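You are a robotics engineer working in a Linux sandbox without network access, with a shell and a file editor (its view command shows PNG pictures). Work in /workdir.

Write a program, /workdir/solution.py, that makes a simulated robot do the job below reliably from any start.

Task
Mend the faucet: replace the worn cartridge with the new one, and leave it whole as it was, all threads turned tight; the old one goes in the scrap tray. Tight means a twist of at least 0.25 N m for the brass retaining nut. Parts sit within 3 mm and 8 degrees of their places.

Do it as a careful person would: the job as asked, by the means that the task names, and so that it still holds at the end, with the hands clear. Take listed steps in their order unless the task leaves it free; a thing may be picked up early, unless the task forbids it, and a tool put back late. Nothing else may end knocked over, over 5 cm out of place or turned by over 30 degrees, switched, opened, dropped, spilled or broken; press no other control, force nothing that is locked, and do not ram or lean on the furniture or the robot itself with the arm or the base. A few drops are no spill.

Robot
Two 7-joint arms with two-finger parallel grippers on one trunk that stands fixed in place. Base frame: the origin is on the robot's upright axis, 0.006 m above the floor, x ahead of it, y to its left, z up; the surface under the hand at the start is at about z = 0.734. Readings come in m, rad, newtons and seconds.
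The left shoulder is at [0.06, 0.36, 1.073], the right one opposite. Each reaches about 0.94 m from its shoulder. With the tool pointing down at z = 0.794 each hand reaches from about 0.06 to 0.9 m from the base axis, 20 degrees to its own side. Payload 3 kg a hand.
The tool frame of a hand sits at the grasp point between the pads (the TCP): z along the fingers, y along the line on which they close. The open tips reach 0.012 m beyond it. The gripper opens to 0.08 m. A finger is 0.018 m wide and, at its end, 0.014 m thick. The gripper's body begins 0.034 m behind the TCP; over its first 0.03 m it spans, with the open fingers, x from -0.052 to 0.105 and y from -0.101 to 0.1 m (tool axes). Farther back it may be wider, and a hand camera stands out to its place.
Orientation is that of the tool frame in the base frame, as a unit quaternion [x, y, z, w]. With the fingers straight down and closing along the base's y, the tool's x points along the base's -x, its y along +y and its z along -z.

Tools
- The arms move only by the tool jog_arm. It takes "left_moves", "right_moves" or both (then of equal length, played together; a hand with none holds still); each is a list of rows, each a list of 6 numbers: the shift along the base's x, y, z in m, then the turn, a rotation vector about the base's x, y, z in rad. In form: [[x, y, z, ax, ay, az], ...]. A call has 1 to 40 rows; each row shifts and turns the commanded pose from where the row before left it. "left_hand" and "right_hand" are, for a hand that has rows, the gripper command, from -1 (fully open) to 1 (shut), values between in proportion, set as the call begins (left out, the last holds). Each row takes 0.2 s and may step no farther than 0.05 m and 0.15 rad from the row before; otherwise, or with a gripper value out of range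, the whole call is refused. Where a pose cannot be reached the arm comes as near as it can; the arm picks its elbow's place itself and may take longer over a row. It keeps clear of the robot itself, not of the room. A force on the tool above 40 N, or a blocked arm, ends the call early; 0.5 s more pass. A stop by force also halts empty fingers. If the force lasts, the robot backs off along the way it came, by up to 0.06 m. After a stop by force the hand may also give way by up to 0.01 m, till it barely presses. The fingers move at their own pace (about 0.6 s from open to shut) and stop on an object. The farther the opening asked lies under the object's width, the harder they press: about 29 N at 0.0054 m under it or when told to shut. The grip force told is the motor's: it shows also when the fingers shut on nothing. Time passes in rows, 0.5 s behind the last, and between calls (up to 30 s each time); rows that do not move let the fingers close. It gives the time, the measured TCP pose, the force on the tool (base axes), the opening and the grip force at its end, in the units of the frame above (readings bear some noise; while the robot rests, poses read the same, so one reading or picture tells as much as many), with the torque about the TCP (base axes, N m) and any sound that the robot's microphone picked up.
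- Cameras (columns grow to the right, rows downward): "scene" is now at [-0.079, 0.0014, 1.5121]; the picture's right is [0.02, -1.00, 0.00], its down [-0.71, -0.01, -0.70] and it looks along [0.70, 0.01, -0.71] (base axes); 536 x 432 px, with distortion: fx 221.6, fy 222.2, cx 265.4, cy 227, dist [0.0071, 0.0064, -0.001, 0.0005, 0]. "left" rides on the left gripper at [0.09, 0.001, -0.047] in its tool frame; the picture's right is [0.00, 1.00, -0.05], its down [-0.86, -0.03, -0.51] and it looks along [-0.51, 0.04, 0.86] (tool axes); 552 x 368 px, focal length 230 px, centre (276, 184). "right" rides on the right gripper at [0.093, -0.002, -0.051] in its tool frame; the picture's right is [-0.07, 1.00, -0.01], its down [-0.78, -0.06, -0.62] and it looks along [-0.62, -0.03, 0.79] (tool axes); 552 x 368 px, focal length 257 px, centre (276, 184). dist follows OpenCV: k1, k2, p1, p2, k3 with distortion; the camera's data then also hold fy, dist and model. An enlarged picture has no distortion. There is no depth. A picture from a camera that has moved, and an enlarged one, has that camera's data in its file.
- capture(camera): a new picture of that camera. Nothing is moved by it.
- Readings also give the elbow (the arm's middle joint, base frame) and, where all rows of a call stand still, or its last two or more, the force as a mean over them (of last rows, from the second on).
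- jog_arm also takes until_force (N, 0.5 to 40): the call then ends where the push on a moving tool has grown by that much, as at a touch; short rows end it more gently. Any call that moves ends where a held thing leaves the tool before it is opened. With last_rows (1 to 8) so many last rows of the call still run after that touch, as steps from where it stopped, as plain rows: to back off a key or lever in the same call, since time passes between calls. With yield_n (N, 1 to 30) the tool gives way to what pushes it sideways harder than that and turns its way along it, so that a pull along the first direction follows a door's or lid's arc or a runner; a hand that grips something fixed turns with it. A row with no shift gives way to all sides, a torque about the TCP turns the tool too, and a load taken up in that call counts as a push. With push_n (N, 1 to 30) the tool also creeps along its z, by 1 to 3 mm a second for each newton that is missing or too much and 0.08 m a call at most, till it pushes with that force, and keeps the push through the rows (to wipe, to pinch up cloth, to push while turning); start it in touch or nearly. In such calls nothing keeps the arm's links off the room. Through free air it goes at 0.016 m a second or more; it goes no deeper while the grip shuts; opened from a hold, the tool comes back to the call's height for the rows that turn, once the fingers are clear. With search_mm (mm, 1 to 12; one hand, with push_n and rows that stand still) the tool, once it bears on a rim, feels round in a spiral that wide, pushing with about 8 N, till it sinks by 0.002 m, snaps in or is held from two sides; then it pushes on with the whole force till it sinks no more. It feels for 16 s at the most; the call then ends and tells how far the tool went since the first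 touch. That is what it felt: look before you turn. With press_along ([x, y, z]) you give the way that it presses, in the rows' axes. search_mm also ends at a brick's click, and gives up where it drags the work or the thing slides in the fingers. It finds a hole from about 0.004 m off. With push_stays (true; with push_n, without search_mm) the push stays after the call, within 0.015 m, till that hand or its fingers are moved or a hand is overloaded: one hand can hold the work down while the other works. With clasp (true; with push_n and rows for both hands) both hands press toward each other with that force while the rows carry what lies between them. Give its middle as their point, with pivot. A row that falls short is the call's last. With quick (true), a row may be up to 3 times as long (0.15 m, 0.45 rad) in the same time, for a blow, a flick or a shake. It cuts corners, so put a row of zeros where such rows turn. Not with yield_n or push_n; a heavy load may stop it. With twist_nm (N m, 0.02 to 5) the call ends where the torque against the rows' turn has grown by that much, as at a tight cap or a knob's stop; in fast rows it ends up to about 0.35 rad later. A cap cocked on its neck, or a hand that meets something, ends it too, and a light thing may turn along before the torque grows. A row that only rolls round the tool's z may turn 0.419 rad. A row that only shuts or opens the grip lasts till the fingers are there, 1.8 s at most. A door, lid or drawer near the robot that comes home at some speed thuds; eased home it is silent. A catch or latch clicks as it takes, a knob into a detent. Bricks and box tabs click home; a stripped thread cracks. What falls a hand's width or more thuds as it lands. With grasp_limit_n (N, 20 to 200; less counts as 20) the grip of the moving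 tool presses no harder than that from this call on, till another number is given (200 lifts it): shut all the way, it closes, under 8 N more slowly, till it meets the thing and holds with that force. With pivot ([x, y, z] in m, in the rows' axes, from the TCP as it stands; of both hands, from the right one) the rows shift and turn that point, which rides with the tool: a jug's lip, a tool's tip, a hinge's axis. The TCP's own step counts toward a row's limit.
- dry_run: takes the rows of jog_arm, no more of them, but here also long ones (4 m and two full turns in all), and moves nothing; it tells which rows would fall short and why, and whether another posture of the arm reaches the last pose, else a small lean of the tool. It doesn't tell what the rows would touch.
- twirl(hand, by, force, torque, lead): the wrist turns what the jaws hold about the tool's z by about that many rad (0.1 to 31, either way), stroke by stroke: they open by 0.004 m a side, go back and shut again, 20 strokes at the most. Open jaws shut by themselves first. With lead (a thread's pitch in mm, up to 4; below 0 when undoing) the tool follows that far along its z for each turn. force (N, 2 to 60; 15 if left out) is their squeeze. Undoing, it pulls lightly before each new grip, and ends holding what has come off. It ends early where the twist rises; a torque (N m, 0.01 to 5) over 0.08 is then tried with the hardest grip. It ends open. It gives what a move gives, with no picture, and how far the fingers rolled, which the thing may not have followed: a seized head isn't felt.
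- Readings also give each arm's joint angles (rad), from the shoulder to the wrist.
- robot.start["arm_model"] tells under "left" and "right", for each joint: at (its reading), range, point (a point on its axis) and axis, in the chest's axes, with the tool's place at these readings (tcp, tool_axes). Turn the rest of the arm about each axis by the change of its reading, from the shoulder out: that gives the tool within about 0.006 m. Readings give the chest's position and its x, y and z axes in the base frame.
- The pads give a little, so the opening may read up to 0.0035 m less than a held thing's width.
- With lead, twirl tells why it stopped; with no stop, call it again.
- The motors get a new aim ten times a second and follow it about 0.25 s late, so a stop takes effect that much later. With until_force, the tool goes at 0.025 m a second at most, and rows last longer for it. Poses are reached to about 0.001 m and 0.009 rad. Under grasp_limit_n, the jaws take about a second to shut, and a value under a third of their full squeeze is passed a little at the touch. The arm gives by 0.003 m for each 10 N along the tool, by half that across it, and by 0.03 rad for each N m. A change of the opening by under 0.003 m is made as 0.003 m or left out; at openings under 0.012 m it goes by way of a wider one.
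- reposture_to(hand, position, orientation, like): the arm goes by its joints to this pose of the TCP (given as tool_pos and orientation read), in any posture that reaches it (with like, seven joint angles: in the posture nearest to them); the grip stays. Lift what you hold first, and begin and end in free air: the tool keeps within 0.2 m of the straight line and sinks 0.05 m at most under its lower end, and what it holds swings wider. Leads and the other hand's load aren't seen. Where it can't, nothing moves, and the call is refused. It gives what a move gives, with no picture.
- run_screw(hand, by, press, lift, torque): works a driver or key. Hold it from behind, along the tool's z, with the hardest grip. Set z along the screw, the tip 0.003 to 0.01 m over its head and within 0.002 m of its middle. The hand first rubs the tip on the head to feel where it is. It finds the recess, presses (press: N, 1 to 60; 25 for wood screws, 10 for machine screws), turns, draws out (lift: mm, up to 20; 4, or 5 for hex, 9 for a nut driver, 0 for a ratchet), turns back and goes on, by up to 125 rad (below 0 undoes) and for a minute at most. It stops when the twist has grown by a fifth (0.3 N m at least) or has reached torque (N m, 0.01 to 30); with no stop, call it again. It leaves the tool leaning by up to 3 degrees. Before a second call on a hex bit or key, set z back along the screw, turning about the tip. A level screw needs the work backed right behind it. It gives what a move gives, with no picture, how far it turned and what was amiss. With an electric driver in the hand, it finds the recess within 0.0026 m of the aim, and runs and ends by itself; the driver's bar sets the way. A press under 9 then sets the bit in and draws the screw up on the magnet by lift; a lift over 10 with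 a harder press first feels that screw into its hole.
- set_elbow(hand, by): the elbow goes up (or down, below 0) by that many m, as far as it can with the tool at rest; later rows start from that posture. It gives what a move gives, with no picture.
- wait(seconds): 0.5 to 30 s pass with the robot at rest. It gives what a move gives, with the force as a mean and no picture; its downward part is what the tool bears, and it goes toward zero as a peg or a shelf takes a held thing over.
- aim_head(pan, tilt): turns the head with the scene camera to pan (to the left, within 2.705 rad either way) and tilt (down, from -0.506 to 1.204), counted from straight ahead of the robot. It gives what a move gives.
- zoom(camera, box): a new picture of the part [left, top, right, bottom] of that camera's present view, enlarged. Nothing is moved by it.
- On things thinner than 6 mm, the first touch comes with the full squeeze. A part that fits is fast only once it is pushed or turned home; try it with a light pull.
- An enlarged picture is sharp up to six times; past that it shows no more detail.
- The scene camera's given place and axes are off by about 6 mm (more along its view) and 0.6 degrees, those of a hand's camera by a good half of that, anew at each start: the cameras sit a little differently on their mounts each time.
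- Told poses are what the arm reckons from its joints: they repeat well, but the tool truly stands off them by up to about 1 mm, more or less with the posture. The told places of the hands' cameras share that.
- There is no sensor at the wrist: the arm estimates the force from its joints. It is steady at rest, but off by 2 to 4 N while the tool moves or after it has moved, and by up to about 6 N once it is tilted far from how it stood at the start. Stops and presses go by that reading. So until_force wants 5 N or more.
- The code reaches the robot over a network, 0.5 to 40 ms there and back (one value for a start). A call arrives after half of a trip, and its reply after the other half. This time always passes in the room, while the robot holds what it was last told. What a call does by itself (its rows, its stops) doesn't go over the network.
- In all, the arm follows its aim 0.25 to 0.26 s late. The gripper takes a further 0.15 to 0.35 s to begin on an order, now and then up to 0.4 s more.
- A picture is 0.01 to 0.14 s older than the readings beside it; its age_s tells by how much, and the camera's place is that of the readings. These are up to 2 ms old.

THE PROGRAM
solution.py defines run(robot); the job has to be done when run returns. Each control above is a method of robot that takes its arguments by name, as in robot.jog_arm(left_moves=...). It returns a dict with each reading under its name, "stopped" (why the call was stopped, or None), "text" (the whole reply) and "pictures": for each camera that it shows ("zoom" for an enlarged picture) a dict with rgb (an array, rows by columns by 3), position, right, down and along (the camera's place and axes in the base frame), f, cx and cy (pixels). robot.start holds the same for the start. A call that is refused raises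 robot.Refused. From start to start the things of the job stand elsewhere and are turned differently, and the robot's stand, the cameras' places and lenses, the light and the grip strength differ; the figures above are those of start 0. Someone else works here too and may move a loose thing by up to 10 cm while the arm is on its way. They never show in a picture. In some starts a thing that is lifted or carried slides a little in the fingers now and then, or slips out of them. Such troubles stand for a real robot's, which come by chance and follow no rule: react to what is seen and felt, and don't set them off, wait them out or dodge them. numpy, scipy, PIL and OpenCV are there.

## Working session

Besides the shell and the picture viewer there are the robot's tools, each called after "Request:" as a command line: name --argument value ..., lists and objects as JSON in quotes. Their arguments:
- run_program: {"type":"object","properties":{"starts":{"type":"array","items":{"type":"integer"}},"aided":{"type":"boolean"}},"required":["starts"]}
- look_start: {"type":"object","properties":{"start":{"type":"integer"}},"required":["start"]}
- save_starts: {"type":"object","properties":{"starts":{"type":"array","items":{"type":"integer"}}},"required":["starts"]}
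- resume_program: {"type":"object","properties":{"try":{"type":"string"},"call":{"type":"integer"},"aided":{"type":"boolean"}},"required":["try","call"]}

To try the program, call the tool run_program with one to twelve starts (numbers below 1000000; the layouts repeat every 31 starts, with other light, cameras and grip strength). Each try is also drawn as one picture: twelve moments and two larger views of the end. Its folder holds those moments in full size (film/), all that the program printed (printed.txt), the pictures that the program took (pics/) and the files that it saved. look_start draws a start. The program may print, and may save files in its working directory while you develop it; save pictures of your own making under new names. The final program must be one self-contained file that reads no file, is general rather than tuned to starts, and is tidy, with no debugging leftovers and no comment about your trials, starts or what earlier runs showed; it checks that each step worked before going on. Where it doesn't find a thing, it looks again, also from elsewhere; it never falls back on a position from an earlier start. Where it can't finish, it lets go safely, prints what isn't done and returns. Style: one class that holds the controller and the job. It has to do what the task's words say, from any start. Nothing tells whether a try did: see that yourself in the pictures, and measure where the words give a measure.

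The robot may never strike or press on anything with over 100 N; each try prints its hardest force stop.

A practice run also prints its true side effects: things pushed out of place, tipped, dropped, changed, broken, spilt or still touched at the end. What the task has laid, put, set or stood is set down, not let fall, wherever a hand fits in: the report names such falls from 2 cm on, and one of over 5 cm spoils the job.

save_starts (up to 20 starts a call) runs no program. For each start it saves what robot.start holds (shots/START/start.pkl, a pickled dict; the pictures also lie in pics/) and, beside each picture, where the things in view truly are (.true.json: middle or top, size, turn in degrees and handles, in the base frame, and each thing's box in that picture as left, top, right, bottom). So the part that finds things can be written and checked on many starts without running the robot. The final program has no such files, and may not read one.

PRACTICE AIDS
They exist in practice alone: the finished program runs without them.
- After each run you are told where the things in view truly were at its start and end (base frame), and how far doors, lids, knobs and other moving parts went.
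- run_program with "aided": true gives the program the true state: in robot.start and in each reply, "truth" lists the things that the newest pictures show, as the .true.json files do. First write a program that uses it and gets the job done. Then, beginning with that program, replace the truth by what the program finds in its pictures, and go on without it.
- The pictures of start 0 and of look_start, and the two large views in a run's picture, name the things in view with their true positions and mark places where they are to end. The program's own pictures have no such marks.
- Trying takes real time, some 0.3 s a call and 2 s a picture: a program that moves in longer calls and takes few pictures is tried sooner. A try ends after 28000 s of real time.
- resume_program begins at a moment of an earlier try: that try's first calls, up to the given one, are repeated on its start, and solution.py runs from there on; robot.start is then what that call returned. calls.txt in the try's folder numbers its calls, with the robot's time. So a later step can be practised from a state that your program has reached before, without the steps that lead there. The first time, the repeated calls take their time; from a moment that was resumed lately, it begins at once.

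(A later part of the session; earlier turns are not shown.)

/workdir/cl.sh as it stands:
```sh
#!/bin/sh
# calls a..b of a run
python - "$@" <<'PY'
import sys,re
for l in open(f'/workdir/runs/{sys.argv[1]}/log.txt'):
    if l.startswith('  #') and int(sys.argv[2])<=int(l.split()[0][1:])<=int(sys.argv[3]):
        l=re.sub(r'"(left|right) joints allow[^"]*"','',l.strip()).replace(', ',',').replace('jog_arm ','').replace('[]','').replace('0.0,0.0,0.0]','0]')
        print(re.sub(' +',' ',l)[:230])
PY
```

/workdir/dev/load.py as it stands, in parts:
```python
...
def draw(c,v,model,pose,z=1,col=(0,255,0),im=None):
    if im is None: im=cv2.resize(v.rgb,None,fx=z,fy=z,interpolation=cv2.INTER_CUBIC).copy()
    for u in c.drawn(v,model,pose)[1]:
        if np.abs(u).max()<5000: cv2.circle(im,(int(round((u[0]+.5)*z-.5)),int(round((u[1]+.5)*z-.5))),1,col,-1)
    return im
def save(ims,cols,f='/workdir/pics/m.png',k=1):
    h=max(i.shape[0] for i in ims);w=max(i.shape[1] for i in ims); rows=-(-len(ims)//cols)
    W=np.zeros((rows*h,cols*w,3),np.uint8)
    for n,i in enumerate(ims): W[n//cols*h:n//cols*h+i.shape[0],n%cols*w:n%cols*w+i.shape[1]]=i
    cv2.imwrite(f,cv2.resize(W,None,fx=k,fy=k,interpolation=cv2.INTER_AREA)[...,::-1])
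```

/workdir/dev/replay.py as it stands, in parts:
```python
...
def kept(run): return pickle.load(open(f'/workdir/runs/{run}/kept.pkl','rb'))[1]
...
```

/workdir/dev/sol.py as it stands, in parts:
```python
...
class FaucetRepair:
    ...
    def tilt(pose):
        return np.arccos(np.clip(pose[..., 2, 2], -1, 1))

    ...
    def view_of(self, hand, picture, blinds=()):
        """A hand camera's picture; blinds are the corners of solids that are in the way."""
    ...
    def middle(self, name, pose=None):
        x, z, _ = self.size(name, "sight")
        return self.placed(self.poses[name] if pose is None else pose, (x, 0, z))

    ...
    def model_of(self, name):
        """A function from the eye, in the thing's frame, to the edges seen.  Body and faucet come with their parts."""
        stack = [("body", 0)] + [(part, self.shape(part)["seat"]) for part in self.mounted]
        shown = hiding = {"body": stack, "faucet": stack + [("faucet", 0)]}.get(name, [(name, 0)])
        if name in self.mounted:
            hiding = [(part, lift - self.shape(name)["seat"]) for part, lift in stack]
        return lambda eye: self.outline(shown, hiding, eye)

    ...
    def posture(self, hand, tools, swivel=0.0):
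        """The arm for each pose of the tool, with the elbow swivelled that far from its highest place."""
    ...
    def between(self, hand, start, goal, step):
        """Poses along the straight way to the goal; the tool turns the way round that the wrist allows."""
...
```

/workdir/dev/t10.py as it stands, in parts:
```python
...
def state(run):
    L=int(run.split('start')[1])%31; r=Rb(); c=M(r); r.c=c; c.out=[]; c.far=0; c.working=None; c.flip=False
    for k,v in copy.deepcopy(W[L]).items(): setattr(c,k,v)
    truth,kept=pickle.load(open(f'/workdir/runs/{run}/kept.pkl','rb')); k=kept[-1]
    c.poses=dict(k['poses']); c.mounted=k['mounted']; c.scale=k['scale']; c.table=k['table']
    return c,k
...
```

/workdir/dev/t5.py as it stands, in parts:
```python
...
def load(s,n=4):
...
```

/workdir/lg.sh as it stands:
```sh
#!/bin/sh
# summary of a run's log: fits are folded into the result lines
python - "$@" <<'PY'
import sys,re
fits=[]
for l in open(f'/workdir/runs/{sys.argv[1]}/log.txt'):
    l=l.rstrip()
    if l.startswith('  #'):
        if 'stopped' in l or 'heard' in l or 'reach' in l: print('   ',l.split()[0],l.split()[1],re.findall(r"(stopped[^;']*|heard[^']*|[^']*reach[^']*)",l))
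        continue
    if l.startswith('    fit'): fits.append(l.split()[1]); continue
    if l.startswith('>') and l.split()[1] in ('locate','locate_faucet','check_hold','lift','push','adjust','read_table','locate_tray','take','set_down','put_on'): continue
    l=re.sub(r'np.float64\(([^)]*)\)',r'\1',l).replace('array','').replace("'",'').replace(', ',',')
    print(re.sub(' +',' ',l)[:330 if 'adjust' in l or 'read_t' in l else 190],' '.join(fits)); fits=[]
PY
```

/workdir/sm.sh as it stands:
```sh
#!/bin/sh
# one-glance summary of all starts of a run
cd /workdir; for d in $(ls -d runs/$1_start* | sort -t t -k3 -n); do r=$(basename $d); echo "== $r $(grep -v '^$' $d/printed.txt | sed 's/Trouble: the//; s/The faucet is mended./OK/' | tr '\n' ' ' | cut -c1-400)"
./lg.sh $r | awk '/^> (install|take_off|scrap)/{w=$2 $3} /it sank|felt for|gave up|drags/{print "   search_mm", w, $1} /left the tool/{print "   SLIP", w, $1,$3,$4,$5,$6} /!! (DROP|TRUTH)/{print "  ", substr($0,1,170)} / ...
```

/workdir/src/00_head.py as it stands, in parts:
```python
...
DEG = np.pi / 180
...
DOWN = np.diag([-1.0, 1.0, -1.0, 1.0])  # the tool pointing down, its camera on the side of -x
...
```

Request:
run_program --starts '[93,94,95,96,97,99,101,102,104,105,107,108]' --aided true

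```text
start 93: the program ran to its end; ended at 1235 s after 690 calls; force stops 0; side effects: none; picture: runs/028_start93/film.png
truly, at the start (base frame, m): kitchen faucet middle [0.631, 0.008, 0.794], turned -92.0 degrees; new cartridge middle [0.692, -0.226, 0.777], turned -162.0 degrees; dome cover middle [0.647, -0.014, 0.854], turned -92.0 degrees; faucet lever middle [0.629, 0.017, 0.895], turned -92.0 degrees; scrap tray top [0.623, 0.239, 0.738], turned -80.0 degrees; white parts tray middle [0.686, -0.218, 0.743], turned -87.0 degrees; red bumper box middle [0.512, -0.374, 0.746], turned -72.0 degrees; scrap tray middle [0.623, 0.239, 0.752], turned -80.0 degrees
truly, at the end (base frame, m): kitchen faucet middle [0.631, 0.008, 0.794], turned -92.0 degrees; new cartridge middle [0.691, -0.128, 0.773], turned -168.0 degrees; brass retaining nut middle [0.788, -0.307, 0.751], turned 165.0 degrees; dome cover middle [0.509, -0.168, 0.755], turned -60.0 degrees; faucet lever middle [0.482, 0.03, 0.748], turned -155.0 degrees; worn cartridge middle [0.622, 0.238, 0.777], turned -83.0 degrees; scrap tray top [0.623, 0.239, 0.738], turned -80.0 degrees; red bumper box middle [0.512, -0.374, 0.746], turned -72.0 degrees

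start 94: the program ran to its end; ended at 506 s after 308 calls; force stops 0; side effects: none; picture: runs/028_start94/film.png
truly, at the start (base frame, m): kitchen faucet middle [0.681, -0.136, 0.798], turned 69.0 degrees; new cartridge middle [0.797, 0.096, 0.782], turned -90.0 degrees; dome cover middle [0.673, -0.112, 0.854], turned 69.0 degrees; faucet lever middle [0.68, -0.144, 0.892], turned 69.0 degrees; scrap tray top [0.683, -0.355, 0.746], turned 86.0 degrees; white parts tray middle [0.806, 0.113, 0.751], turned 88.0 degrees; faucet leaflet middle [0.461, -0.099, 0.875], turned 73.0 degrees
truly, at the end (base frame, m): kitchen faucet middle [0.681, -0.136, 0.798], turned 69.0 degrees; new cartridge middle [0.797, 0.096, 0.782], turned -90.0 degrees; brass retaining nut middle [0.742, -0.187, 0.767], turned -169.0 degrees; dome cover middle [0.816, 0.252, 0.762], turned 100.0 degrees; faucet lever middle [0.673, 0.22, 0.751], turned 25.0 degrees; worn cartridge middle [0.673, -0.111, 0.861], turned 69.0 degrees; scrap tray top [0.683, -0.355, 0.746], turned 86.0 degrees

start 95: the program ran to its end; ended at 469 s after 293 calls; force stops 0; side effects: fc old was dropped, not set down; picture: runs/028_start95/film.png
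truly, at the start (base frame, m): kitchen faucet middle [0.696, -0.032, 0.807], turned -96.0 degrees; new cartridge middle [0.577, -0.27, 0.79], turned 48.0 degrees; dome cover middle [0.711, -0.055, 0.867], turned -96.0 degrees; faucet lever middle [0.694, -0.023, 0.908], turned -96.0 degrees; scrap tray top [0.749, 0.193, 0.752], turned -97.0 degrees; white parts tray middle [0.58, -0.252, 0.757], turned -128.0 degrees
truly, at the end (base frame, m): kitchen faucet middle [0.696, -0.032, 0.807], turned -96.0 degrees; new cartridge middle [0.577, -0.27, 0.79], turned 48.0 degrees; brass retaining nut middle [0.564, 0.196, 0.765], turned -15.0 degrees; dome cover middle [0.508, 0.056, 0.769], turned -96.0 degrees; faucet lever middle [0.537, -0.054, 0.761], turned -154.0 degrees; worn cartridge middle [0.606, 0.141, 0.766], turned -112.0 degrees; scrap tray top [0.75, 0.193, 0.752], turned -97.0 degrees; red bumper box middle [0.395, -0.339, 0.761], turned -92.0 degrees

start 96: the program ran to its end; ended at 568 s after 384 calls; force stops 0; side effects: fc new was dropped, not set down; picture: runs/028_start96/film.png
truly, at the start (base frame, m): kitchen faucet middle [0.701, -0.02, 0.791], turned -125.0 degrees; new cartridge middle [0.601, -0.248, 0.777], turned -49.0 degrees; dome cover middle [0.703, -0.045, 0.846], turned -125.0 degrees; faucet lever middle [0.703, -0.012, 0.882], turned -125.0 degrees; scrap tray top [0.615, 0.222, 0.742], turned -107.0 degrees; scrap tray middle [0.615, 0.222, 0.756], turned -107.0 degrees; white parts tray middle [0.578, -0.235, 0.747], turned -107.0 degrees; red bumper box middle [0.429, -0.361, 0.751], turned -81.0 degrees
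truly, at the end (base frame, m): kitchen faucet middle [0.7, -0.021, 0.791], turned -125.0 degrees; new cartridge middle [0.815, -0.024, 0.762], turned -23.0 degrees; brass retaining nut middle [0.509, -0.112, 0.753], turned 45.0 degrees; dome cover middle [0.733, -0.252, 0.757], turned 171.0 degrees; faucet lever middle [0.538, 0.004, 0.746], turned -155.0 degrees; worn cartridge middle [0.603, 0.182, 0.777], turned -83.0 degrees; scrap tray top [0.615, 0.222, 0.742], turned -107.0 degrees; red bumper box middle [0.429, -0.361, 0.751], turned -81.0 degrees

start 97: the program ran to its end; ended at 915 s after 622 calls; force stops 0; side effects: none; picture: runs/028_start97/film.png
truly, at the start (base frame, m): kitchen faucet middle [0.571, 0.029, 0.804], turned -104.0 degrees; new cartridge middle [0.594, -0.246, 0.788], turned -55.0 degrees; dome cover middle [0.582, 0.005, 0.862], turned -104.0 degrees; faucet lever middle [0.57, 0.037, 0.901], turned -104.0 degrees; scrap tray top [0.602, 0.269, 0.751], turned -56.0 degrees; white parts tray middle [0.575, -0.229, 0.756], turned -66.0 degrees; scrap tray middle [0.602, 0.269, 0.765], turned -56.0 degrees; red bumper box middle [0.409, -0.329, 0.759], turned -80.0 degrees
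truly, at the end (base frame, m): kitchen faucet middle [0.571, 0.028, 0.804], turned -104.0 degrees; new cartridge middle [0.583, 0.005, 0.868], turned 69.0 degrees; brass retaining nut middle [0.583, 0.005, 0.859], turned 85.0 degrees; dome cover middle [0.583, 0.005, 0.862], turned -112.0 degrees; faucet lever middle [0.57, 0.037, 0.901], turned -102.0 degrees; worn cartridge middle [0.642, 0.249, 0.788], turned -51.0 degrees; scrap tray top [0.602, 0.269, 0.751], turned -56.0 degrees

start 99: the program ran to its end; ended at 1073 s after 763 calls; force stops 1, the hardest at 42 N; side effects: none; picture: runs/028_start99/film.png
truly, at the start (base frame, m): kitchen faucet middle [0.549, 0.062, 0.802], turned -83.0 degrees; new cartridge middle [0.664, -0.23, 0.785], turned -3.0 degrees; dome cover middle [0.569, 0.043, 0.862], turned -83.0 degrees; faucet lever middle [0.546, 0.07, 0.903], turned -83.0 degrees; scrap tray top [0.642, 0.288, 0.747], turned -80.0 degrees; white parts tray middle [0.665, -0.205, 0.752], turned -95.0 degrees; scrap tray middle [0.642, 0.288, 0.761], turned -80.0 degrees; red bumper box middle [0.41, -0.345, 0.755], turned -53.0 degrees
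truly, at the end (base frame, m): kitchen faucet middle [0.55, 0.062, 0.802], turned -83.0 degrees; new cartridge middle [0.57, 0.043, 0.87], turned 10.0 degrees; brass retaining nut middle [0.57, 0.043, 0.86], turned 92.0 degrees; dome cover middle [0.48, 0.282, 0.764], turned -137.0 degrees; faucet lever middle [0.534, -0.165, 0.756], turned -93.0 degrees; worn cartridge middle [0.642, 0.287, 0.786], turned -42.0 degrees; scrap tray top [0.642, 0.288, 0.747], turned -80.0 degrees; red bumper box middle [0.41, -0.345, 0.755], turned -53.0 degrees

start 101: the program ran to its end; ended at 1086 s after 805 calls; force stops 1, the hardest at 41 N; side effects: none; picture: runs/028_start101/film.png
truly, at the start (base frame, m): kitchen faucet middle [0.661, -0.077, 0.789], turned -100.0 degrees; new cartridge middle [0.581, -0.273, 0.773], turned -45.0 degrees; dome cover middle [0.674, -0.1, 0.848], turned -100.0 degrees; faucet lever middle [0.66, -0.068, 0.887], turned -100.0 degrees; scrap tray top [0.592, 0.22, 0.736], turned -84.0 degrees; white parts tray middle [0.593, -0.273, 0.74], turned -88.0 degrees; scrap tray middle [0.592, 0.22, 0.748], turned -84.0 degrees; red bumper box middle [0.403, -0.419, 0.744], turned -81.0 degrees
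truly, at the end (base frame, m): kitchen faucet middle [0.662, -0.076, 0.789], turned -100.0 degrees; new cartridge middle [0.675, -0.1, 0.855], turned 112.0 degrees; dome cover middle [0.675, -0.1, 0.848], turned -110.0 degrees; faucet lever middle [0.512, -0.038, 0.745], turned -82.0 degrees; worn cartridge middle [0.593, 0.219, 0.773], turned -124.0 degrees; scrap tray top [0.592, 0.22, 0.736], turned -84.0 degrees; red bumper box middle [0.403, -0.419, 0.744], turned -81.0 degrees

start 102: the program ran to its end; ended at 383 s after 239 calls; force stops 0; side effects: fc nut is still touched; picture: runs/028_start102/film.png
truly, at the start (base frame, m): kitchen faucet middle [0.639, 0.018, 0.799], turned -147.0 degrees; new cartridge middle [0.629, -0.228, 0.783], turned 151.0 degrees; dome cover middle [0.631, -0.008, 0.859], turned -147.0 degrees; faucet lever middle [0.645, 0.025, 0.899], turned -147.0 degrees; scrap tray top [0.709, 0.233, 0.745], turned -114.0 degrees; scrap tray middle [0.709, 0.233, 0.76], turned -114.0 degrees; white parts tray middle [0.615, -0.226, 0.75], turned -68.0 degrees; red bumper box middle [0.433, -0.368, 0.753], turned -82.0 degrees
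truly, at the end (base frame, m): kitchen faucet middle [0.639, 0.018, 0.799], turned -147.0 degrees; new cartridge middle [0.629, -0.228, 0.783], turned 151.0 degrees; brass retaining nut middle [0.596, -0.386, 0.942], turned -32.0 degrees; dome cover middle [0.732, -0.14, 0.761], turned 123.0 degrees; faucet lever middle [0.511, 0.145, 0.75], turned -155.0 degrees; worn cartridge middle [0.63, -0.008, 0.866], turned -147.0 degrees; scrap tray top [0.709, 0.233, 0.745], turned -114.0 degrees; red bumper box middle [0.433, -0.368, 0.753], turned -82.0 degrees; white parts tray middle [0.615, -0.226, 0.75], turned -68.0 degrees

start 104: the program ran to its end; ended at 781 s after 565 calls; force stops 0; side effects: none; picture: runs/028_start104/film.png
truly, at the start (base frame, m): kitchen faucet middle [0.797, 0.142, 0.792], turned 95.0 degrees; new cartridge middle [0.753, 0.393, 0.775], turned 26.0 degrees; dome cover middle [0.778, 0.161, 0.85], turned 95.0 degrees; faucet lever middle [0.8, 0.134, 0.889], turned 95.0 degrees; scrap tray top [0.847, -0.089, 0.739], turned 113.0 degrees; faucet leaflet middle [0.535, 0.121, 0.867], turned 96.0 degrees; white parts tray middle [0.768, 0.381, 0.743], turned 84.0 degrees
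truly, at the end (base frame, m): kitchen faucet middle [0.797, 0.142, 0.792], turned 95.0 degrees; new cartridge middle [0.778, 0.161, 0.857], turned 23.0 degrees; brass retaining nut middle [0.678, 0.588, 0.751], turned -15.0 degrees; dome cover middle [0.788, 0.531, 0.755], turned 125.0 degrees; faucet lever middle [0.623, 0.47, 0.743], turned 84.0 degrees; worn cartridge middle [0.822, -0.1, 0.776], turned 87.0 degrees; scrap tray top [0.847, -0.089, 0.739], turned 113.0 degrees

start 105: the program ran to its end; ended at 1437 s after 886 calls; force stops 0; side effects: none; picture: runs/028_start105/film.png
truly, at the start (base frame, m): kitchen faucet middle [0.737, -0.18, 0.803], turned 57.0 degrees; new cartridge middle [0.781, 0.076, 0.787], turned -17.0 degrees; dome cover middle [0.734, -0.153, 0.862], turned 57.0 degrees; faucet lever middle [0.734, -0.188, 0.901], turned 57.0 degrees; scrap tray top [0.697, -0.406, 0.75], turned 92.0 degrees; faucet leaflet middle [0.452, -0.125, 0.878], turned 70.0 degrees
truly, at the end (base frame, m): kitchen faucet middle [0.736, -0.179, 0.803], turned 58.0 degrees; new cartridge middle [0.733, -0.153, 0.869], turned 14.0 degrees; dome cover middle [0.733, -0.153, 0.862], turned 19.0 degrees; faucet lever middle [0.711, -0.207, 0.812], turned 83.0 degrees; worn cartridge middle [0.696, -0.41, 0.768], turned 90.0 degrees; scrap tray top [0.697, -0.406, 0.75], turned 92.0 degrees

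start 107: the program ran to its end; ended at 1348 s after 878 calls; force stops 0; side effects: none; picture: runs/028_start107/film.png
truly, at the start (base frame, m): kitchen faucet middle [0.553, -0.021, 0.799], turned -59.0 degrees; new cartridge middle [0.701, -0.202, 0.783], turned 27.0 degrees; dome cover middle [0.578, -0.029, 0.858], turned -59.0 degrees; faucet lever middle [0.547, -0.015, 0.898], turned -59.0 degrees; scrap tray top [0.622, 0.245, 0.746], turned -75.0 degrees; scrap tray middle [0.622, 0.245, 0.759], turned -75.0 degrees; white parts tray middle [0.699, -0.179, 0.751], turned -98.0 degrees; red bumper box middle [0.541, -0.424, 0.754], turned -62.0 degrees
truly, at the end (base frame, m): kitchen faucet middle [0.554, -0.02, 0.799], turned -59.0 degrees; new cartridge middle [0.579, -0.029, 0.865], turned -43.0 degrees; brass retaining nut middle [0.579, -0.029, 0.856], turned 72.0 degrees; dome cover middle [0.579, -0.029, 0.858], turned -82.0 degrees; faucet lever middle [0.565, -0.248, 0.755], turned -32.0 degrees; worn cartridge middle [0.622, 0.246, 0.783], turned -148.0 degrees; scrap tray top [0.622, 0.245, 0.746], turned -75.0 degrees; red bumper box middle [0.541, -0.424, 0.754], turned -62.0 degrees

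start 108: the program ran to its end; ended at 517 s after 336 calls; force stops 0; side effects: fc old was dropped, not set down; picture: runs/028_start108/film.png
truly, at the start (base frame, m): kitchen faucet middle [0.754, 0.172, 0.787], turned 120.0 degrees; new cartridge middle [0.773, 0.39, 0.771], turned 3.0 degrees; dome cover middle [0.73, 0.182, 0.845], turned 120.0 degrees; faucet lever middle [0.76, 0.167, 0.883], turned 120.0 degrees; scrap tray top [0.882, -0.109, 0.735], turned 89.0 degrees; faucet leaflet middle [0.503, 0.101, 0.864], turned 97.0 degrees
truly, at the end (base frame, m): kitchen faucet middle [0.754, 0.172, 0.787], turned 120.0 degrees; new cartridge middle [0.773, 0.39, 0.771], turned 3.0 degrees; brass retaining nut middle [0.584, 0.508, 0.747], turned 45.0 degrees; dome cover middle [0.704, 0.532, 0.751], turned 150.0 degrees; faucet lever middle [0.65, 0.389, 0.744], turned 86.0 degrees; worn cartridge middle [0.862, -0.011, 0.748], turned 61.0 degrees; scrap tray top [0.882, -0.109, 0.735], turned 89.0 degrees
```

```bash
cd /workdir; sed -i "s/| sed 's\/Trouble: the\/\//| uniq | sed 's\/Trouble: the\/\//" sm.sh; ./sm.sh 028 | grep -v "heard: thud\|Trouble" | sed 's/ypr//; s/cpu.*//; s/: stopped in row.*tool got//; s/Not done: \([^,]*\).*/NOT \1/' | uniq | cut -c1-300
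```

```text
== 028_start93  dome DROP.  new cartridge DROP.  new cartridge was not found. NOT fit the new cartridge
   !! DROP dome [542.8,-128.8,865.6]  [-30.0,-0.0,-0.0] height 0.131 off 0.156 
   < search (dome,[547.3,-137.4,733.1]  [-0.0,0.0,0.0],([0.547,-0.138,0.755],-120.0,0,[0.734,0.776])) 
   !! DROP new cartridge [698.8,-170.3,820.7]  [4.1,-0.2,0.0] height 0.086 off 0.165 
   !! TRUTH new cartridge [([0.691,-0.128,0.773],-168.0,47,[0.733,0.813])] 0.26 0.16 0.16 0.29 0.29 0.16 0.16 0.22 0.3 0.2 0.16 0.32 0.0 0.16 0.16
   !! TRUTH new cartridge [([0.691,-0.128,0.773],-168.0,47,[0.733,0.813])] 0.18 0.18 0.41 0.14 0.25 0.18 0.0 0.22 0.22 0.18 0.19 0.24 0.25
   !! TRUTH new cartridge [([0.691,-0.128,0.773],-168.0,47,[0.733,0.813])] 0.25 0.16 0.18 0.25 0.35 0.21 0.31 0.15 0.18 0.17 0.19 0.26 0.31 0.23 0.28 0.24 0.25
   !! TRUTH new cartridge [([0.691,-0.128,0.773],-168.0,47,[0.733,0.813])] 0.27 0.15 0.14 0.28 0.28 0.16 0.17 0.21 0.24 0.18 0.16 0.33 0.0 0.15 0.16
   !! TRUTH new cartridge [([0.691,-0.128,0.773],-168.0,47,[0.733,0.813])] 0.18 0.19 0.4 0.2 0.26 0.25 0.0 0.15 0.14 0.25 0.21 0.2 0.23 0.22 0.24
   !! TRUTH new cartridge [([0.691,-0.128,0.773],-168.0,47,[0.733,0.813])] 0.24 0.15 0.17 0.25 0.34 0.21 0.31 0.14 0.18 0.21 0.18 0.12 0.13 0.26 0.29 0.2 0.31 0.25 0.25
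   !! TRUTH new cartridge [([0.691,-0.128,0.773],-168.0,47,[0.733,0.813])] 0.27 0.14 0.15 0.29 0.27 0.16 0.16 0.22 0.25 0.18 0.16 0.33 0.0 0.15 0.15
== 028_start94  nut DROP.  nut is not where it should be.  hand has no room or no reach there.  nut slipped out of the fingers.  hand has no room or no reach there. NOT take off the nut
   !! DROP nut [759.4,-179.0,921.2]  [-119.9,-0.1,-0.1] height 0.178 off 0.11 
   < search (nut,[766.0,-192.5,765.3]  [-99.4,83.9,88.4],([0.751,-0.19,0.766],-98.0,90,[0.733,0.798])) 
   < search (nut,[735.9,-188.6,765.3]  [-91.7,84.0,-83.6],([0.751,-0.19,0.766],-98.0,90,[0.733,0.798])) 
   SLIP take_off[nut] #274 ['stopped in row 5
   < search (nut,[748.6,-190.2,780.8]  [-154.5,-20.0,160.7],([0.742,-0.187,0.767],-169.0,152,[0.739,0.796])) 
== 028_start95  worn cartridge DROP.  hand has no room or no reach there. NOT scrap the worn cartridge
   !! DROP worn cartridge [670.5,124.4,901.9]  [30.9,-0.7,-1.4] height 0.152 off 0.183 
   < search (worn cartridge,[641.7,127.5,767.6]  [158.4,90.0,0.0],([0.606,0.141,0.766],-112.0,90,[0.747,0.785])) 
== 028_start96  nut DROP.  new cartridge DROP.  hand has no room or no reach there. NOT fit the new cartridge
   !! DROP nut [530.4,-104.0,814.1]  [150.0,0.0,-0.0] height 0.075 off 0.183 
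   < search (nut,[521.6,-106.6,739.0]  [29.8,0.0,0.0],([0.521,-0.107,0.753],14.0,0,[0.738,0.769])) 
   !! DROP new cartridge [748.2,-58.3,937.7]  [9.8,-8.8,2.9] height 0.198 off 0.047 
   < search (new cartridge,[799.3,-53.0,754.0]  [64.0,74.7,3.0],([0.815,-0.024,0.762],-23.0,75,[0.733,0.792])) 
== 028_start97  worn cartridge DROP.  new cartridge DROP.  lever DROP. OK 
   !! DROP worn cartridge [555.5,70.2,886.6]  [13.1,0.2,0.3] height 0.139 off 0.071 
   < search (worn cartridge,[484.4,57.3,764.4]  [156.3,90.0,0.0],([0.451,0.072,0.764],66.0,90,[0.74,0.789])) 
   !! DROP new cartridge [634.4,-59.7,906.6]  [13.7,-0.4,0.2] height 0.159 off 0.083 
   < search (new cartridge,[639.3,-38.4,767.6]  [-0.0,0.0,0.0],([0.639,-0.038,0.804],-42.0,0,[0.767,0.841])) 
   !! DROP lever [686.6,-169.1,956.1]  [63.3,0.3,-0.2] height 0.208 off 0.203 
   < search (lever,[686.4,-140.7,747.7]  [61.4,0.0,0.0],([0.703,-0.111,0.76],-153.0,0,[0.747,0.773])) 
== 028_start99  dome DROP.  nut DROP.  dome does not go onto the faucet.  left hand was stopped.  dome does not go onto the faucet.  left hand fell short of its goal. NOT fit the dome
   !! DROP dome [506.9,209.2,894.7]  [29.8,0.0,0.1] height 0.15 off 0.178 
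   < search (dome,[514.4,336.7,772.4]  [85.2,90.0,0.0],([0.517,0.355,0.771],-5.0,90,[0.732,0.81])) 
   !! DROP nut [551.9,27.4,957.3]  [-31.5,-0.3,-0.3] height 0.213 off 0.023 
   < search (nut,[416.2,-1.8,743.8]  [20.3,0.0,0.0],([0.417,-0.001,0.76],125.0,0,[0.743,0.777])) 
   search_mm install[dome] #634
   install[dome]     #650 940.6 ['stopped in row 10 (left hand): the force on the tool changed by as much as was asked']
   install[dome]     #664 955.9 ['stopped in row 10 (left hand): the force on the tool changed by as much as was asked']
   install[dome]     #678 970.7 ['stopped in row 10 (left hand): the force on the tool changed by as much as was asked']
   install[dome]     #692 987.9 ['stopped in row 10 (left hand): the force on the tool changed by as much as was asked']
   install[dome]     #706 1003.4 ['stopped in row 10 (left hand): the force on the tool changed by as much as was asked']
   install[dome]     #720 1018.2 ['stopped in row 10 (left hand): the force on the tool changed by as much as was asked']
   install[dome]     #738 1038.1 ['stopped in row 1 (left hand): the force on the tool passed its limit at 42 N (the readings are from af
   search_mm install[dome] #742
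== 028_start101  dome DROP.  new cartridge DROP.  hand has no room or no reach there.  nut slipped out of the fingers.  lever DROP.  hand has no room or no reach there.  left hand was stopped.  left hand was stopped: stopped in row 7 (left hand): the for
   !! DROP dome [685.3,-147.8,916.7]  [-9.9,0.0,-0.3] height 0.185 off 0.049 
   < search (dome,[688.7,-160.4,751.3]  [-0.0,0.0,0.0],([0.689,-0.16,0.772],-110.0,0,[0.752,0.792])) 
   !! DROP new cartridge [635.5,-214.3,830.8]  [2.8,-0.4,0.2] height 0.099 off 0.121 
   < search (new cartridge,[758.9,-262.5,748.4]  [-133.2,90.0,0.0],([0.734,-0.289,0.749],-43.0,90,[0.724,0.774])) 
   SLIP install[nut] #440 ['stopped in row 3
   < search (nut,[646.6,-430.0,732.2]  [31.5,0.0,0.0],([0.647,-0.43,0.748],108.0,0,[0.732,0.764])) 
   !! DROP lever [637.5,-93.0,943.1]  [62.1,9.0,0.2] height 0.211 off 0.038 
   < search (lever,[569.5,-73.6,735.1]  [-156.0,0.0,0.0],([0.536,-0.082,0.745],50.0,179,[0.731,0.758])) 
   install[lever]     #730 997.1 ['stopped in row 6 (left hand): the force on the tool changed by as much as was asked']
   install[lever]     #736 1004.1 ['stopped in row 6 (left hand): the force on the tool changed by as much as was asked']
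   install[lever]     #742 1011.4 ['stopped in row 6 (left hand): the force on the tool changed by as much as was asked']
   install[lever]     #748 1018.3 ['stopped in row 6 (left hand): the force on the tool changed by as much as was asked']
   install[lever]     #754 1025.2 ['stopped in row 6 (left hand): the force on the tool changed by as much as was asked']
   install[lever]     #760 1032.2 ['stopped in row 7 (left hand): the force on the tool changed by as much as was asked']
   install[lever]     #766 1039.0 ['stopped in row 6 (left hand): the force on the tool changed by as much as was asked']
   install[lever]     #772 1045.9 ['stopped in row 6 (left hand): the force on the tool changed by as much as was asked']
   install[lever]     #778 1053.3 ['stopped in row 6 (left hand): the force on the tool changed by as much as was asked']
   install[lever]     #784 1060.2 ['stopped in row 6 (left hand): the force on the tool changed by as much as was asked']
   install[lever]     #790 1067.2 ['stopped in row 6 (left hand): the force on the tool changed by as much as was asked']
   install[lever]     #800 1077.0 ['stopped in row 1 (left hand): the force on the tool passed its limit at 41 N (the readings are from af
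== 028_start102  nut DROP.  right hand fell short of its goal. NOT take off the nut
   !! DROP nut [562.9,-80.8,930.0]  [-171.6,-0.1,-0.3] height 0.188 off 0.1 
   < search (nut,[490.1,-130.6,774.4]  [-174.3,0.0,-180.0],([0.49,-0.13,0.758],20.0,180,[0.741,0.774])) 
== 028_start104  nut DROP.  hand has no room or no reach there.  new cartridge DROP.  left hand was stopped.  left hand was stopped: stopped in row 12 (left hand): the force on the tool changed by as much as was asked; the commanded pose now lies on the
   !! DROP nut [741.3,304.0,918.6]  [-97.1,0.3,-0.2] height 0.183 off 0.147 
   < search (nut,[727.7,226.2,778.9]  [-95.2,90.0,0.0],([0.727,0.21,0.779],-6.0,90,[0.745,0.812])) 
   !! DROP new cartridge [744.3,248.6,862.3]  [-14.9,-0.4,-0.2] height 0.127 off 0.094 
   < search (new cartridge,[741.6,225.4,754.9]  [0.0,0.0,0.0],([0.742,0.225,0.792],11.0,0,[0.755,0.829])) 
   install[nut]     #450 645.3 ['stopped in row 13 (left hand): the force on the tool changed by as much as was asked']
   install[nut]     #464 661.7 ['stopped in row 12 (left hand): the force on the tool changed by as much as was asked']
   install[nut]     #478 679.0 ['stopped in row 13 (left hand): the force on the tool changed by as much as was asked']
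   install[nut]     #492 693.5 ['stopped in row 13 (left hand): the force on the tool changed by as much as was asked']
   install[nut]     #506 710.5 ['stopped in row 15 (left hand): the force on the tool changed by as much as was asked']
   install[nut]     #520 727.5 ['stopped in row 13 (left hand): the force on the tool changed by as much as was asked']
   install[nut]     #534 742.3 ['stopped in row 13 (left hand): the force on the tool changed by as much as was asked']
   install[nut]     #548 758.8 ['stopped in row 15 (left hand): the force on the tool changed by as much as was asked']
== 028_start105  dome DROP.  worn cartridge DROP.  lever DROP.  lever does not go onto the faucet.  right hand was stopped.  lever is not where it should be.  lever was not found. NOT fit the lever. 
   !! DROP dome [604.7,-325.9,912.9]  [-59.8,0.2,0.2] height 0.167 off 0.216 
   < search (dome,[550.1,-222.8,786.6]  [180.0,0.0,180.0],([0.55,-0.224,0.768],46.0,179,[0.747,0.789])) 
   !! DROP worn cartridge [758.1,-314.2,890.9]  [-8.9,0.3,-0.2] height 0.145 off 0.163 
   < search (worn cartridge,[768.6,-421.6,764.1]  [-117.6,90.0,-96.2],([0.734,-0.153,0.869],57.0,0,[0.831,0.906])) 
   !! DROP lever [792.9,-498.3,823.9]  [-167.1,9.9,2.4] height 0.078 off 0.351 
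   < search (lever,[776.6,-535.6,749.0]  [-173.3,0.0,0.0],([0.742,-0.537,0.759],34.0,179,[0.745,0.773])) 
   install[lever]     #722 1094.3 ['stopped in row 4 (right hand): the force on the tool changed by as much as was asked']
   install[lever]     #736 1109.3 ['stopped in row 4 (right hand): the force on the tool changed by as much as was asked']
   press_home install[lever]
   !! TRUTH lever [([0.711,-0.207,0.812],83.0,111,[0.763,0.861])] 0.22 0.3 0.14 0.17 0.14 0.15 0.19 0.21 0.2 0.21 0.24 0.17 0.19 0.23 0.17 0.15 0.22
   !! TRUTH lever [([0.711,-0.207,0.812],83.0,111,[0.763,0.861])] 0.17 0.16 0.19 0.18 0.31 0.18 0.19 0.19 0.17
== 028_start107  worn cartridge DROP.  left hand fell short of its goal.  worn cartridge slipped out of the fingers.  new cartridge DROP.  nut slipped out of the fingers.  lever DROP.  lever does not go onto the faucet. NOT fit the lever. 
   !! DROP worn cartridge [533.7,136.2,893.2]  [29.2,-0.1,-0.4] height 0.151 off 0.171 
   < search (worn cartridge,[532.8,157.8,759.7]  [-52.4,90.0,0.0],([0.556,0.128,0.76],38.0,90,[0.737,0.782])) 
   SLIP scrap[worn #282 ['stopped in row 5
   < search (worn cartridge,[515.7,-146.1,759.7]  [178.4,90.0,0.0],([0.478,-0.145,0.76],-92.0,90,[0.737,0.782])) 
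   !! DROP new cartridge [661.4,-64.7,907.7]  [13.2,0.5,0.2] height 0.165 off 0.09 
   < search (new cartridge,[659.1,-53.8,762.5]  [0.0,0.0,0.0],([0.659,-0.054,0.799],40.0,0,[0.762,0.837])) 
   SLIP install[nut] #453 ['stopped in row 4
   < search (nut,[759.4,-55.2,743.2]  [29.0,0.0,0.0],([0.759,-0.055,0.758],-46.0,0,[0.742,0.775])) 
   search_mm install[nut] #501
   !! DROP lever [563.1,-192.4,847.0]  [-61.0,0.0,0.0] height 0.105 off 0.165 
   < search (lever,[525.2,-179.0,745.1]  [-58.8,0.0,0.0],([0.541,-0.21,0.755],151.0,179,[0.741,0.769])) 
== 028_start108  nut DROP.  worn cartridge DROP.  hand has no room or no reach there. NOT scrap the worn cartridge
   !! DROP nut [712.1,220.2,913.0]  [-90.1,0.2,-0.2] height 0.182 off 0.042 
   < search (nut,[705.3,239.2,750.9]  [-0.4,0.0,0.0],([0.706,0.239,0.767],14.0,0,[0.751,0.783])) 
   !! DROP worn cartridge [791.4,41.5,878.2]  [10.6,-5.3,-4.7] height 0.147 off 0.153 
   < search (worn cartridge,[830.4,6.5,748.1]  [-29.3,90.0,0.0],([0.862,-0.011,0.748],61.0,90,[0.726,0.771])) 
```

```bash
cd /workdir
cat > dev/t16.py <<'EOF'
from t10 import *
ims=[]
for run,name in (('028_start99','dome'),('028_start104','nut')):
  c,k=state(run); truth,kept=pickle.load(open(f'/workdir/runs/{run}/kept.pkl','rb')); n=0
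  for k in kept:
    if k['by']=='check_hold' and k['held']['name']==name and n<4:
        n+=1; c.held=SimpleNamespace(**k['held']); c.poses=dict(k['poses']); c.mounts[k['hand']]=k['mount']
        t=[v for n,v in k['truth'].items() if name in n][0]
        print(run,k['n'],'tool tilt',round(c.tilt(k['tool']@DOWN)/DEG),'believed',c.middle(name),round(c.tilt(c.poses[name])/DEG),'true',t['centre'],t['tilt'])
        v=c.view_of(k['hand'],k['picture'])
        if n<3: ims.append(draw(c,v,c.model_of(name),c.poses[name]))
save(ims,2,k=0.7)
EOF
python dev/t16.py; grep -n "fell short" runs/028_start102/log.txt | head -1; ./cl.sh 028_start102 196 216 | cut -c1-220
```

```text
028_start99 624 tool tilt 40 believed [0.5697 0.0422 0.9532] 0 true [0.57, 0.044, 0.951] 180
028_start99 648 tool tilt 34 believed [0.5708 0.0415 0.9538] 0 true [0.571, 0.041, 0.949] 180
028_start99 662 tool tilt 26 believed [0.5706 0.042  0.9537] 0 true [0.571, 0.048, 0.951] 172
028_start99 676 tool tilt 25 believed [0.5696 0.0425 0.9543] 0 true [0.57, 0.048, 0.951] 171
028_start104 448 tool tilt 40 believed [0.7788 0.1605 0.9353] 0 true [0.781, 0.158, 0.934] 176
028_start104 462 tool tilt 37 believed [0.7788 0.161  0.9359] 0 true [0.775, 0.165, 0.933] 177
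028_start104 476 tool tilt 37 believed [0.7776 0.1614 0.9355] 0 true [0.773, 0.168, 0.934] 177
028_start104 490 tool tilt 37 believed [0.7775 0.1609 0.9351] 0 true [0.772, 0.167, 0.934] 177
328:!! Trouble: the right hand fell short of its goal.
#196 329.4 r (3,[17.5,51.4,-42.0,0.4,0.2,16.4]) -> [0.5253,-0.0697,0.9018] F [0.1,0.1,-1.0] M [-0.07,0.09,-0.02] w 0.0 25.0 q7 -1.454 
#197 330.4 wait r {'seconds': 0.5} -> [0.5252,-0.0696,0.9018] F [-0.1,0.1,-1.1] M [-0.07,0.06,-0.02] w 0.0 24.6 q7 -1.454
#198 zoom {'camera': 'right','box': [278,72,436,178]}
#199 331.7 r (4,[-106.7,-73.2,-60.3,-0.0,-0.3,-0.1]) -> [0.4178,-0.1429,0.8419] F [-0.8,1.0,0.0] M [-0.04,0.07,-0.04] w 0.0 24.6 q7 -1.496 
#200 332.7 wait r {'seconds': 0.5} -> [0.4178,-0.1429,0.8419] F [-0.8,0.8,-0.1] M [-0.01,0.1,-0.04] w 0.0 24.8 q7 -1.497
#201 zoom {'camera': 'right','box': [76,78,290,221]}
#202 334.8 r (4,[108.7,74.0,60.9,-0.2,-0.1,-0.2]) -> [0.5272,-0.0687,0.9021] F [0.4,0.0,0.8] M [-0.07,0.28,0.09] w 0.0 24.7 q7 -1.438 
#203 335.9 wait r {'seconds': 0.5} -> [0.527,-0.069,0.9021] F [0.3,-0.2,0.6] M [-0.04,0.29,0.1] w 0.0 24.8 q7 -1.44
#204 zoom {'camera': 'right','box': [279,72,439,179]}
#205 337.9 r (4,[-107.5,-73.8,-59.3,0.0,0.3,0.4]) -> [0.4199,-0.1422,0.8431] F [-1.6,-1.1,0.8] M [0.11,-0.11,-0.06] w 0.0 25.0 q7 -1.489 
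#206 339.0 wait r {'seconds': 0.5} -> [0.4201,-0.1422,0.843] F [-1.5,-1.0,0.8] M [0.1,-0.11,-0.07] w 0.0 24.9 q7 -1.489
#207 zoom {'camera': 'right','box': [79,79,293,221]}
#208 343.2 r (12,[69.9,11.6,-8.4,-38.0,-48.8,26.1]) -> [0.4888,-0.1308,0.834] F [1.6,2.6,1.6] M [0.0,0.37,-0.45] w 0.0 24.4 q7 -0.4 
#209 344.2 wait r {'seconds': 0.5} -> [0.4888,-0.1308,0.8339] F [1.8,2.8,1.5] M [-0.01,0.38,-0.48] w 0.0 24.9 q7 -0.4
#210 345.8 r (2,[0.0,0.0,0.0,0]) {'right_hand': -0.5720911247773595} -> [0.4888,-0.1308,0.8339] F [1.6,2.6,1.5] M [0.0,0.38,-0.46] w 0.0624 0.0 q7 -0.4 
#211 348.9 r (13,[1.2,0.2,-62.8,0.2,-0.1,-0.0]) {'until_force': 11} -> [0.49,-0.1306,0.7714] F [0.3,1.3,1.8] M [0.1,0.39,-0.17] w 0.0624 0.0 q7 -0.288 
#212 349.6 r (1,[-0.0,0.0,-1.7,0.1,-0.1,-0.0]) -> [0.49,-0.1305,0.7701] F [0.5,2.4,1.3] M [0.04,0.34,-0.28] w 0.0624 0.1 q7 -0.286 
#213 351.4 r (2,[0.0,0.0,0.0,0]) {'right_hand': 1.0} -> [0.4902,-0.1304,0.77] F [0.8,1.4,0.9] M [-0.06,0.24,-0.17] w 0.047 35.8 q7 -0.279 
#214 352.9 r (5,[0.0,0.0,40.0,0]) -> [0.4898,-0.1311,0.8094] F [-0.4,1.6,0.4] M [0.07,0.37,-0.29] w 0.047 35.8 q7 -0.346 
#215 358.0 r (20,[74.6,-179.7,0.0,100.3,42.2,-59.5]) -> [0.5642,-0.3112,0.8102] F [-2.0,0.0,-0.5] M [0.01,-0.1,-0.04] w 0.047 35.9 q7 1.112 
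#216 358.8 set_elbow r {'hand': 'right','by': 0.07206266937744532} -> [0.5642,-0.3111,0.8101] F [-1.9,-0.1,-0.9] M [0.02,-0.11,-0.06] w 0.047 36.1 q7 1.112 ['right hand out of reach,approached as far as the arm can: row 
```

View /workdir/pics/m.png

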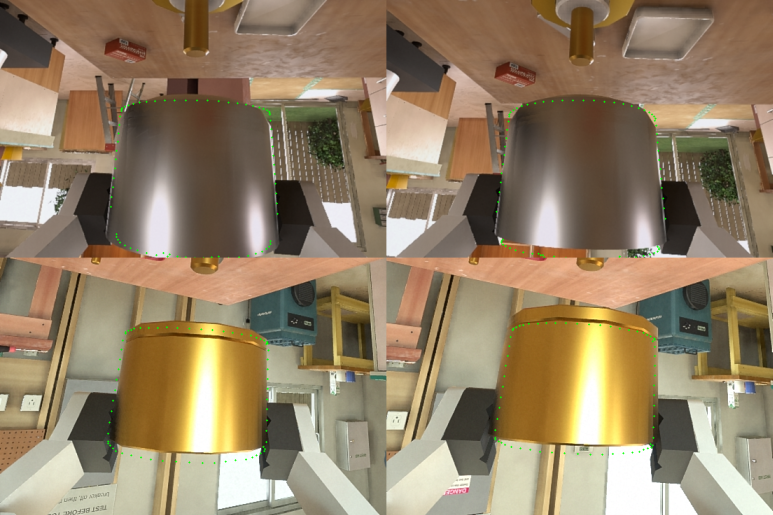

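```bash
cd /workdir && grep -A14 "^  #216 " runs/028_start102/log.txt | sed 's/ F \[.*q7/ q7/' | cut -c1-620 | head -12; grep -c "out of reach" runs/02[5-8]*/log.txt | grep -v ":0"
```

```text
  #216 358.8 set_elbow r  {'hand': 'right', 'by': 0.07206266937744532} -> [0.5642, -0.3111, 0.8101] q7 1.112 ['right hand out of reach, approached as far as the arm can: row 1']
  #217 360.5 jog_arm r (6, [49.9, -119.6, -9.6, 0.1, 0.1, 0.0])  -> [0.5979, -0.3937, 0.8025] q7 1.503 ['right hand out of reach, approached as far as the arm can: row 5 (row 5: joint 5, 6 at its end (1 is at the shoulder); short by 0.019 m and 0.0 rad)', "right joints allow a turn about the tool's z of: [0.698, -5.061]"]
!! Trouble: the right hand fell short of its goal.
> recover [] 360.5
  #218 361.6 jog_arm r (7, [0.0, 0.0, 65.0, 0.0, 0.0, 0.0])  -> [0.5965, -0.3924, 0.8203] q7 1.492 ['right hand out of reach, approached as far as the arm can: row 3 (row 3: joint 5, 6 at its end (1 is at the shoulder); short by 0.01 m and 0.017 rad)', "right joints allow a turn about the tool's z of: [0.698, -5.061]"]
!! Trouble: the right hand fell short of its goal.
> recover [] 361.6
  #219 362.7 jog_arm r (7, [0.0, 0.0, 65.0, 0.0, 0.0, 0.0])  -> [0.595, -0.3912, 0.8379] q7 1.492 ['right hand out of reach, approached as far as the arm can: row 3 (row 3: joint 5, 6 at its end (1 is at the shoulder); short by 0.011 m and 0.017 rad)', "right joints allow a turn about the tool's z of: [0.524, -5.061]"]
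!! Trouble: the right hand fell short of its goal.
> recover [] 362.7
  #220 363.9 jog_arm r (7, [0.0, 0.0, 65.0, 0.0, 0.0, 0.0])  -> [0.5935, -0.3904, 0.8549] q7 1.536 ['right hand out of reach, approached as far as the arm can: row 3 (row 3: joint 5, 6 at its end (1 is at the shoulder); short by 0.011 m and 0.017 rad)', "right joints allow a turn about the tool's z of: [0.524, -5.061]"]
!! Trouble: the right hand fell short of its goal.
runs/028_start102/log.txt:24
```

```bash
cd /workdir && cat > /tmp/p.py <<'EOF'
import sys; sys.path.insert(0,'/workdir/dev')
from t10 import *
run='028_start102'; c,k=state(run); t=k['tool'].copy(); print(k['n'])
def mv(t,r):
    t=t.copy(); t[:3,3]+=np.array(r[:3])*1e-3; t[:3,:3]=Rotation.from_rotvec(np.array(r[3:])*DEG).as_matrix()@t[:3,:3]; return t
for r in ([69.9,11.6,-8.4,-38.0,-48.8,26.1],[0,0,-24,0,0,0],[74.6,-179.7,0.0,100.3,42.2,-59.5],[49.9,-119.6,-9.6,0,0,0]):
    g=mv(t,r); p=c.between('right',t,g,0.05)[::3]; a=c.posture('right',p); print(np.round(np.c_[a.span,a.turn,a.bend,a.roll,p[:,:3,2],a.elbow],2)); t=g
EOF
python /tmp/p.py; python - <<'EOF'
import pickle,glob
s=pickle.load(open(glob.glob('/workdir/shots/0/start.pkl')[0],'rb')); m=s['arm_model']['right']
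print([j['range'] for j in (m['joints'] if 'joints' in m else m)])
EOF
```

```text
207
[[ 0.33  0.85  0.93  1.    0.    0.   -1.    0.16 -0.3   1.38]
 [ 0.34  0.34  0.96  0.74  0.26 -0.11 -0.96  0.17 -0.3   1.37]
 [ 0.36 -0.12  0.89  0.22  0.51 -0.22 -0.83  0.18 -0.29  1.37]
 [ 0.38 -0.36  0.73 -0.1   0.7  -0.3  -0.64  0.19 -0.26  1.36]]
[[ 0.39 -0.41  0.57 -0.21  0.8  -0.35 -0.48  0.2  -0.24  1.34]]
[[ 0.4  -0.47  0.56 -0.23  0.8  -0.35 -0.48  0.21 -0.23  1.33]
 [ 0.39 -0.15  0.65 -0.31  0.78 -0.29 -0.55  0.21 -0.24  1.34]
 [ 0.38  0.17  0.73 -0.4   0.76 -0.23 -0.61  0.22 -0.26  1.34]
 [ 0.39  0.48  0.81 -0.48  0.73 -0.17 -0.66  0.22 -0.28  1.35]
 [ 0.39  0.77  0.87 -0.57  0.7  -0.1  -0.71  0.22 -0.29  1.35]
 [ 0.4   1.03  0.92 -0.67  0.66 -0.03 -0.75  0.23 -0.3   1.35]
 [ 0.41  1.23  0.96 -0.79  0.62  0.04 -0.78  0.24 -0.31  1.34]
 [ 0.43  1.26  0.98 -0.94  0.58  0.11 -0.81  0.25 -0.31  1.34]
 [ 0.44  0.91  0.99 -0.96  0.54  0.18 -0.82  0.25 -0.3   1.34]
 [ 0.42  0.51  0.98 -0.58  0.49  0.26 -0.83  0.24 -0.29  1.34]
 [ 0.4   0.52  0.96 -0.25  0.44  0.33 -0.84  0.24 -0.31  1.34]
 [ 0.4   0.72  0.94 -0.07  0.39  0.4  -0.83  0.24 -0.32  1.34]
 [ 0.4   1.    0.9   0.04  0.34  0.47 -0.81  0.24 -0.33  1.34]
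 [ 0.41  1.3   0.85  0.14  0.29  0.54 -0.79  0.25 -0.35  1.34]
 [ 0.42  1.61  0.79  0.22  0.24  0.6  -0.76  0.26 -0.36  1.33]]
[[ 0.42  1.61  0.79  0.22  0.24  0.6  -0.76  0.26 -0.36  1.33]
 [ 0.49  1.58  0.71  0.45  0.24  0.6  -0.76  0.28 -0.42  1.3 ]]Traceback (most recent call last):
  File "<stdin>", line 3, in <module>
TypeError: string indices must be integers, not 'str'
```

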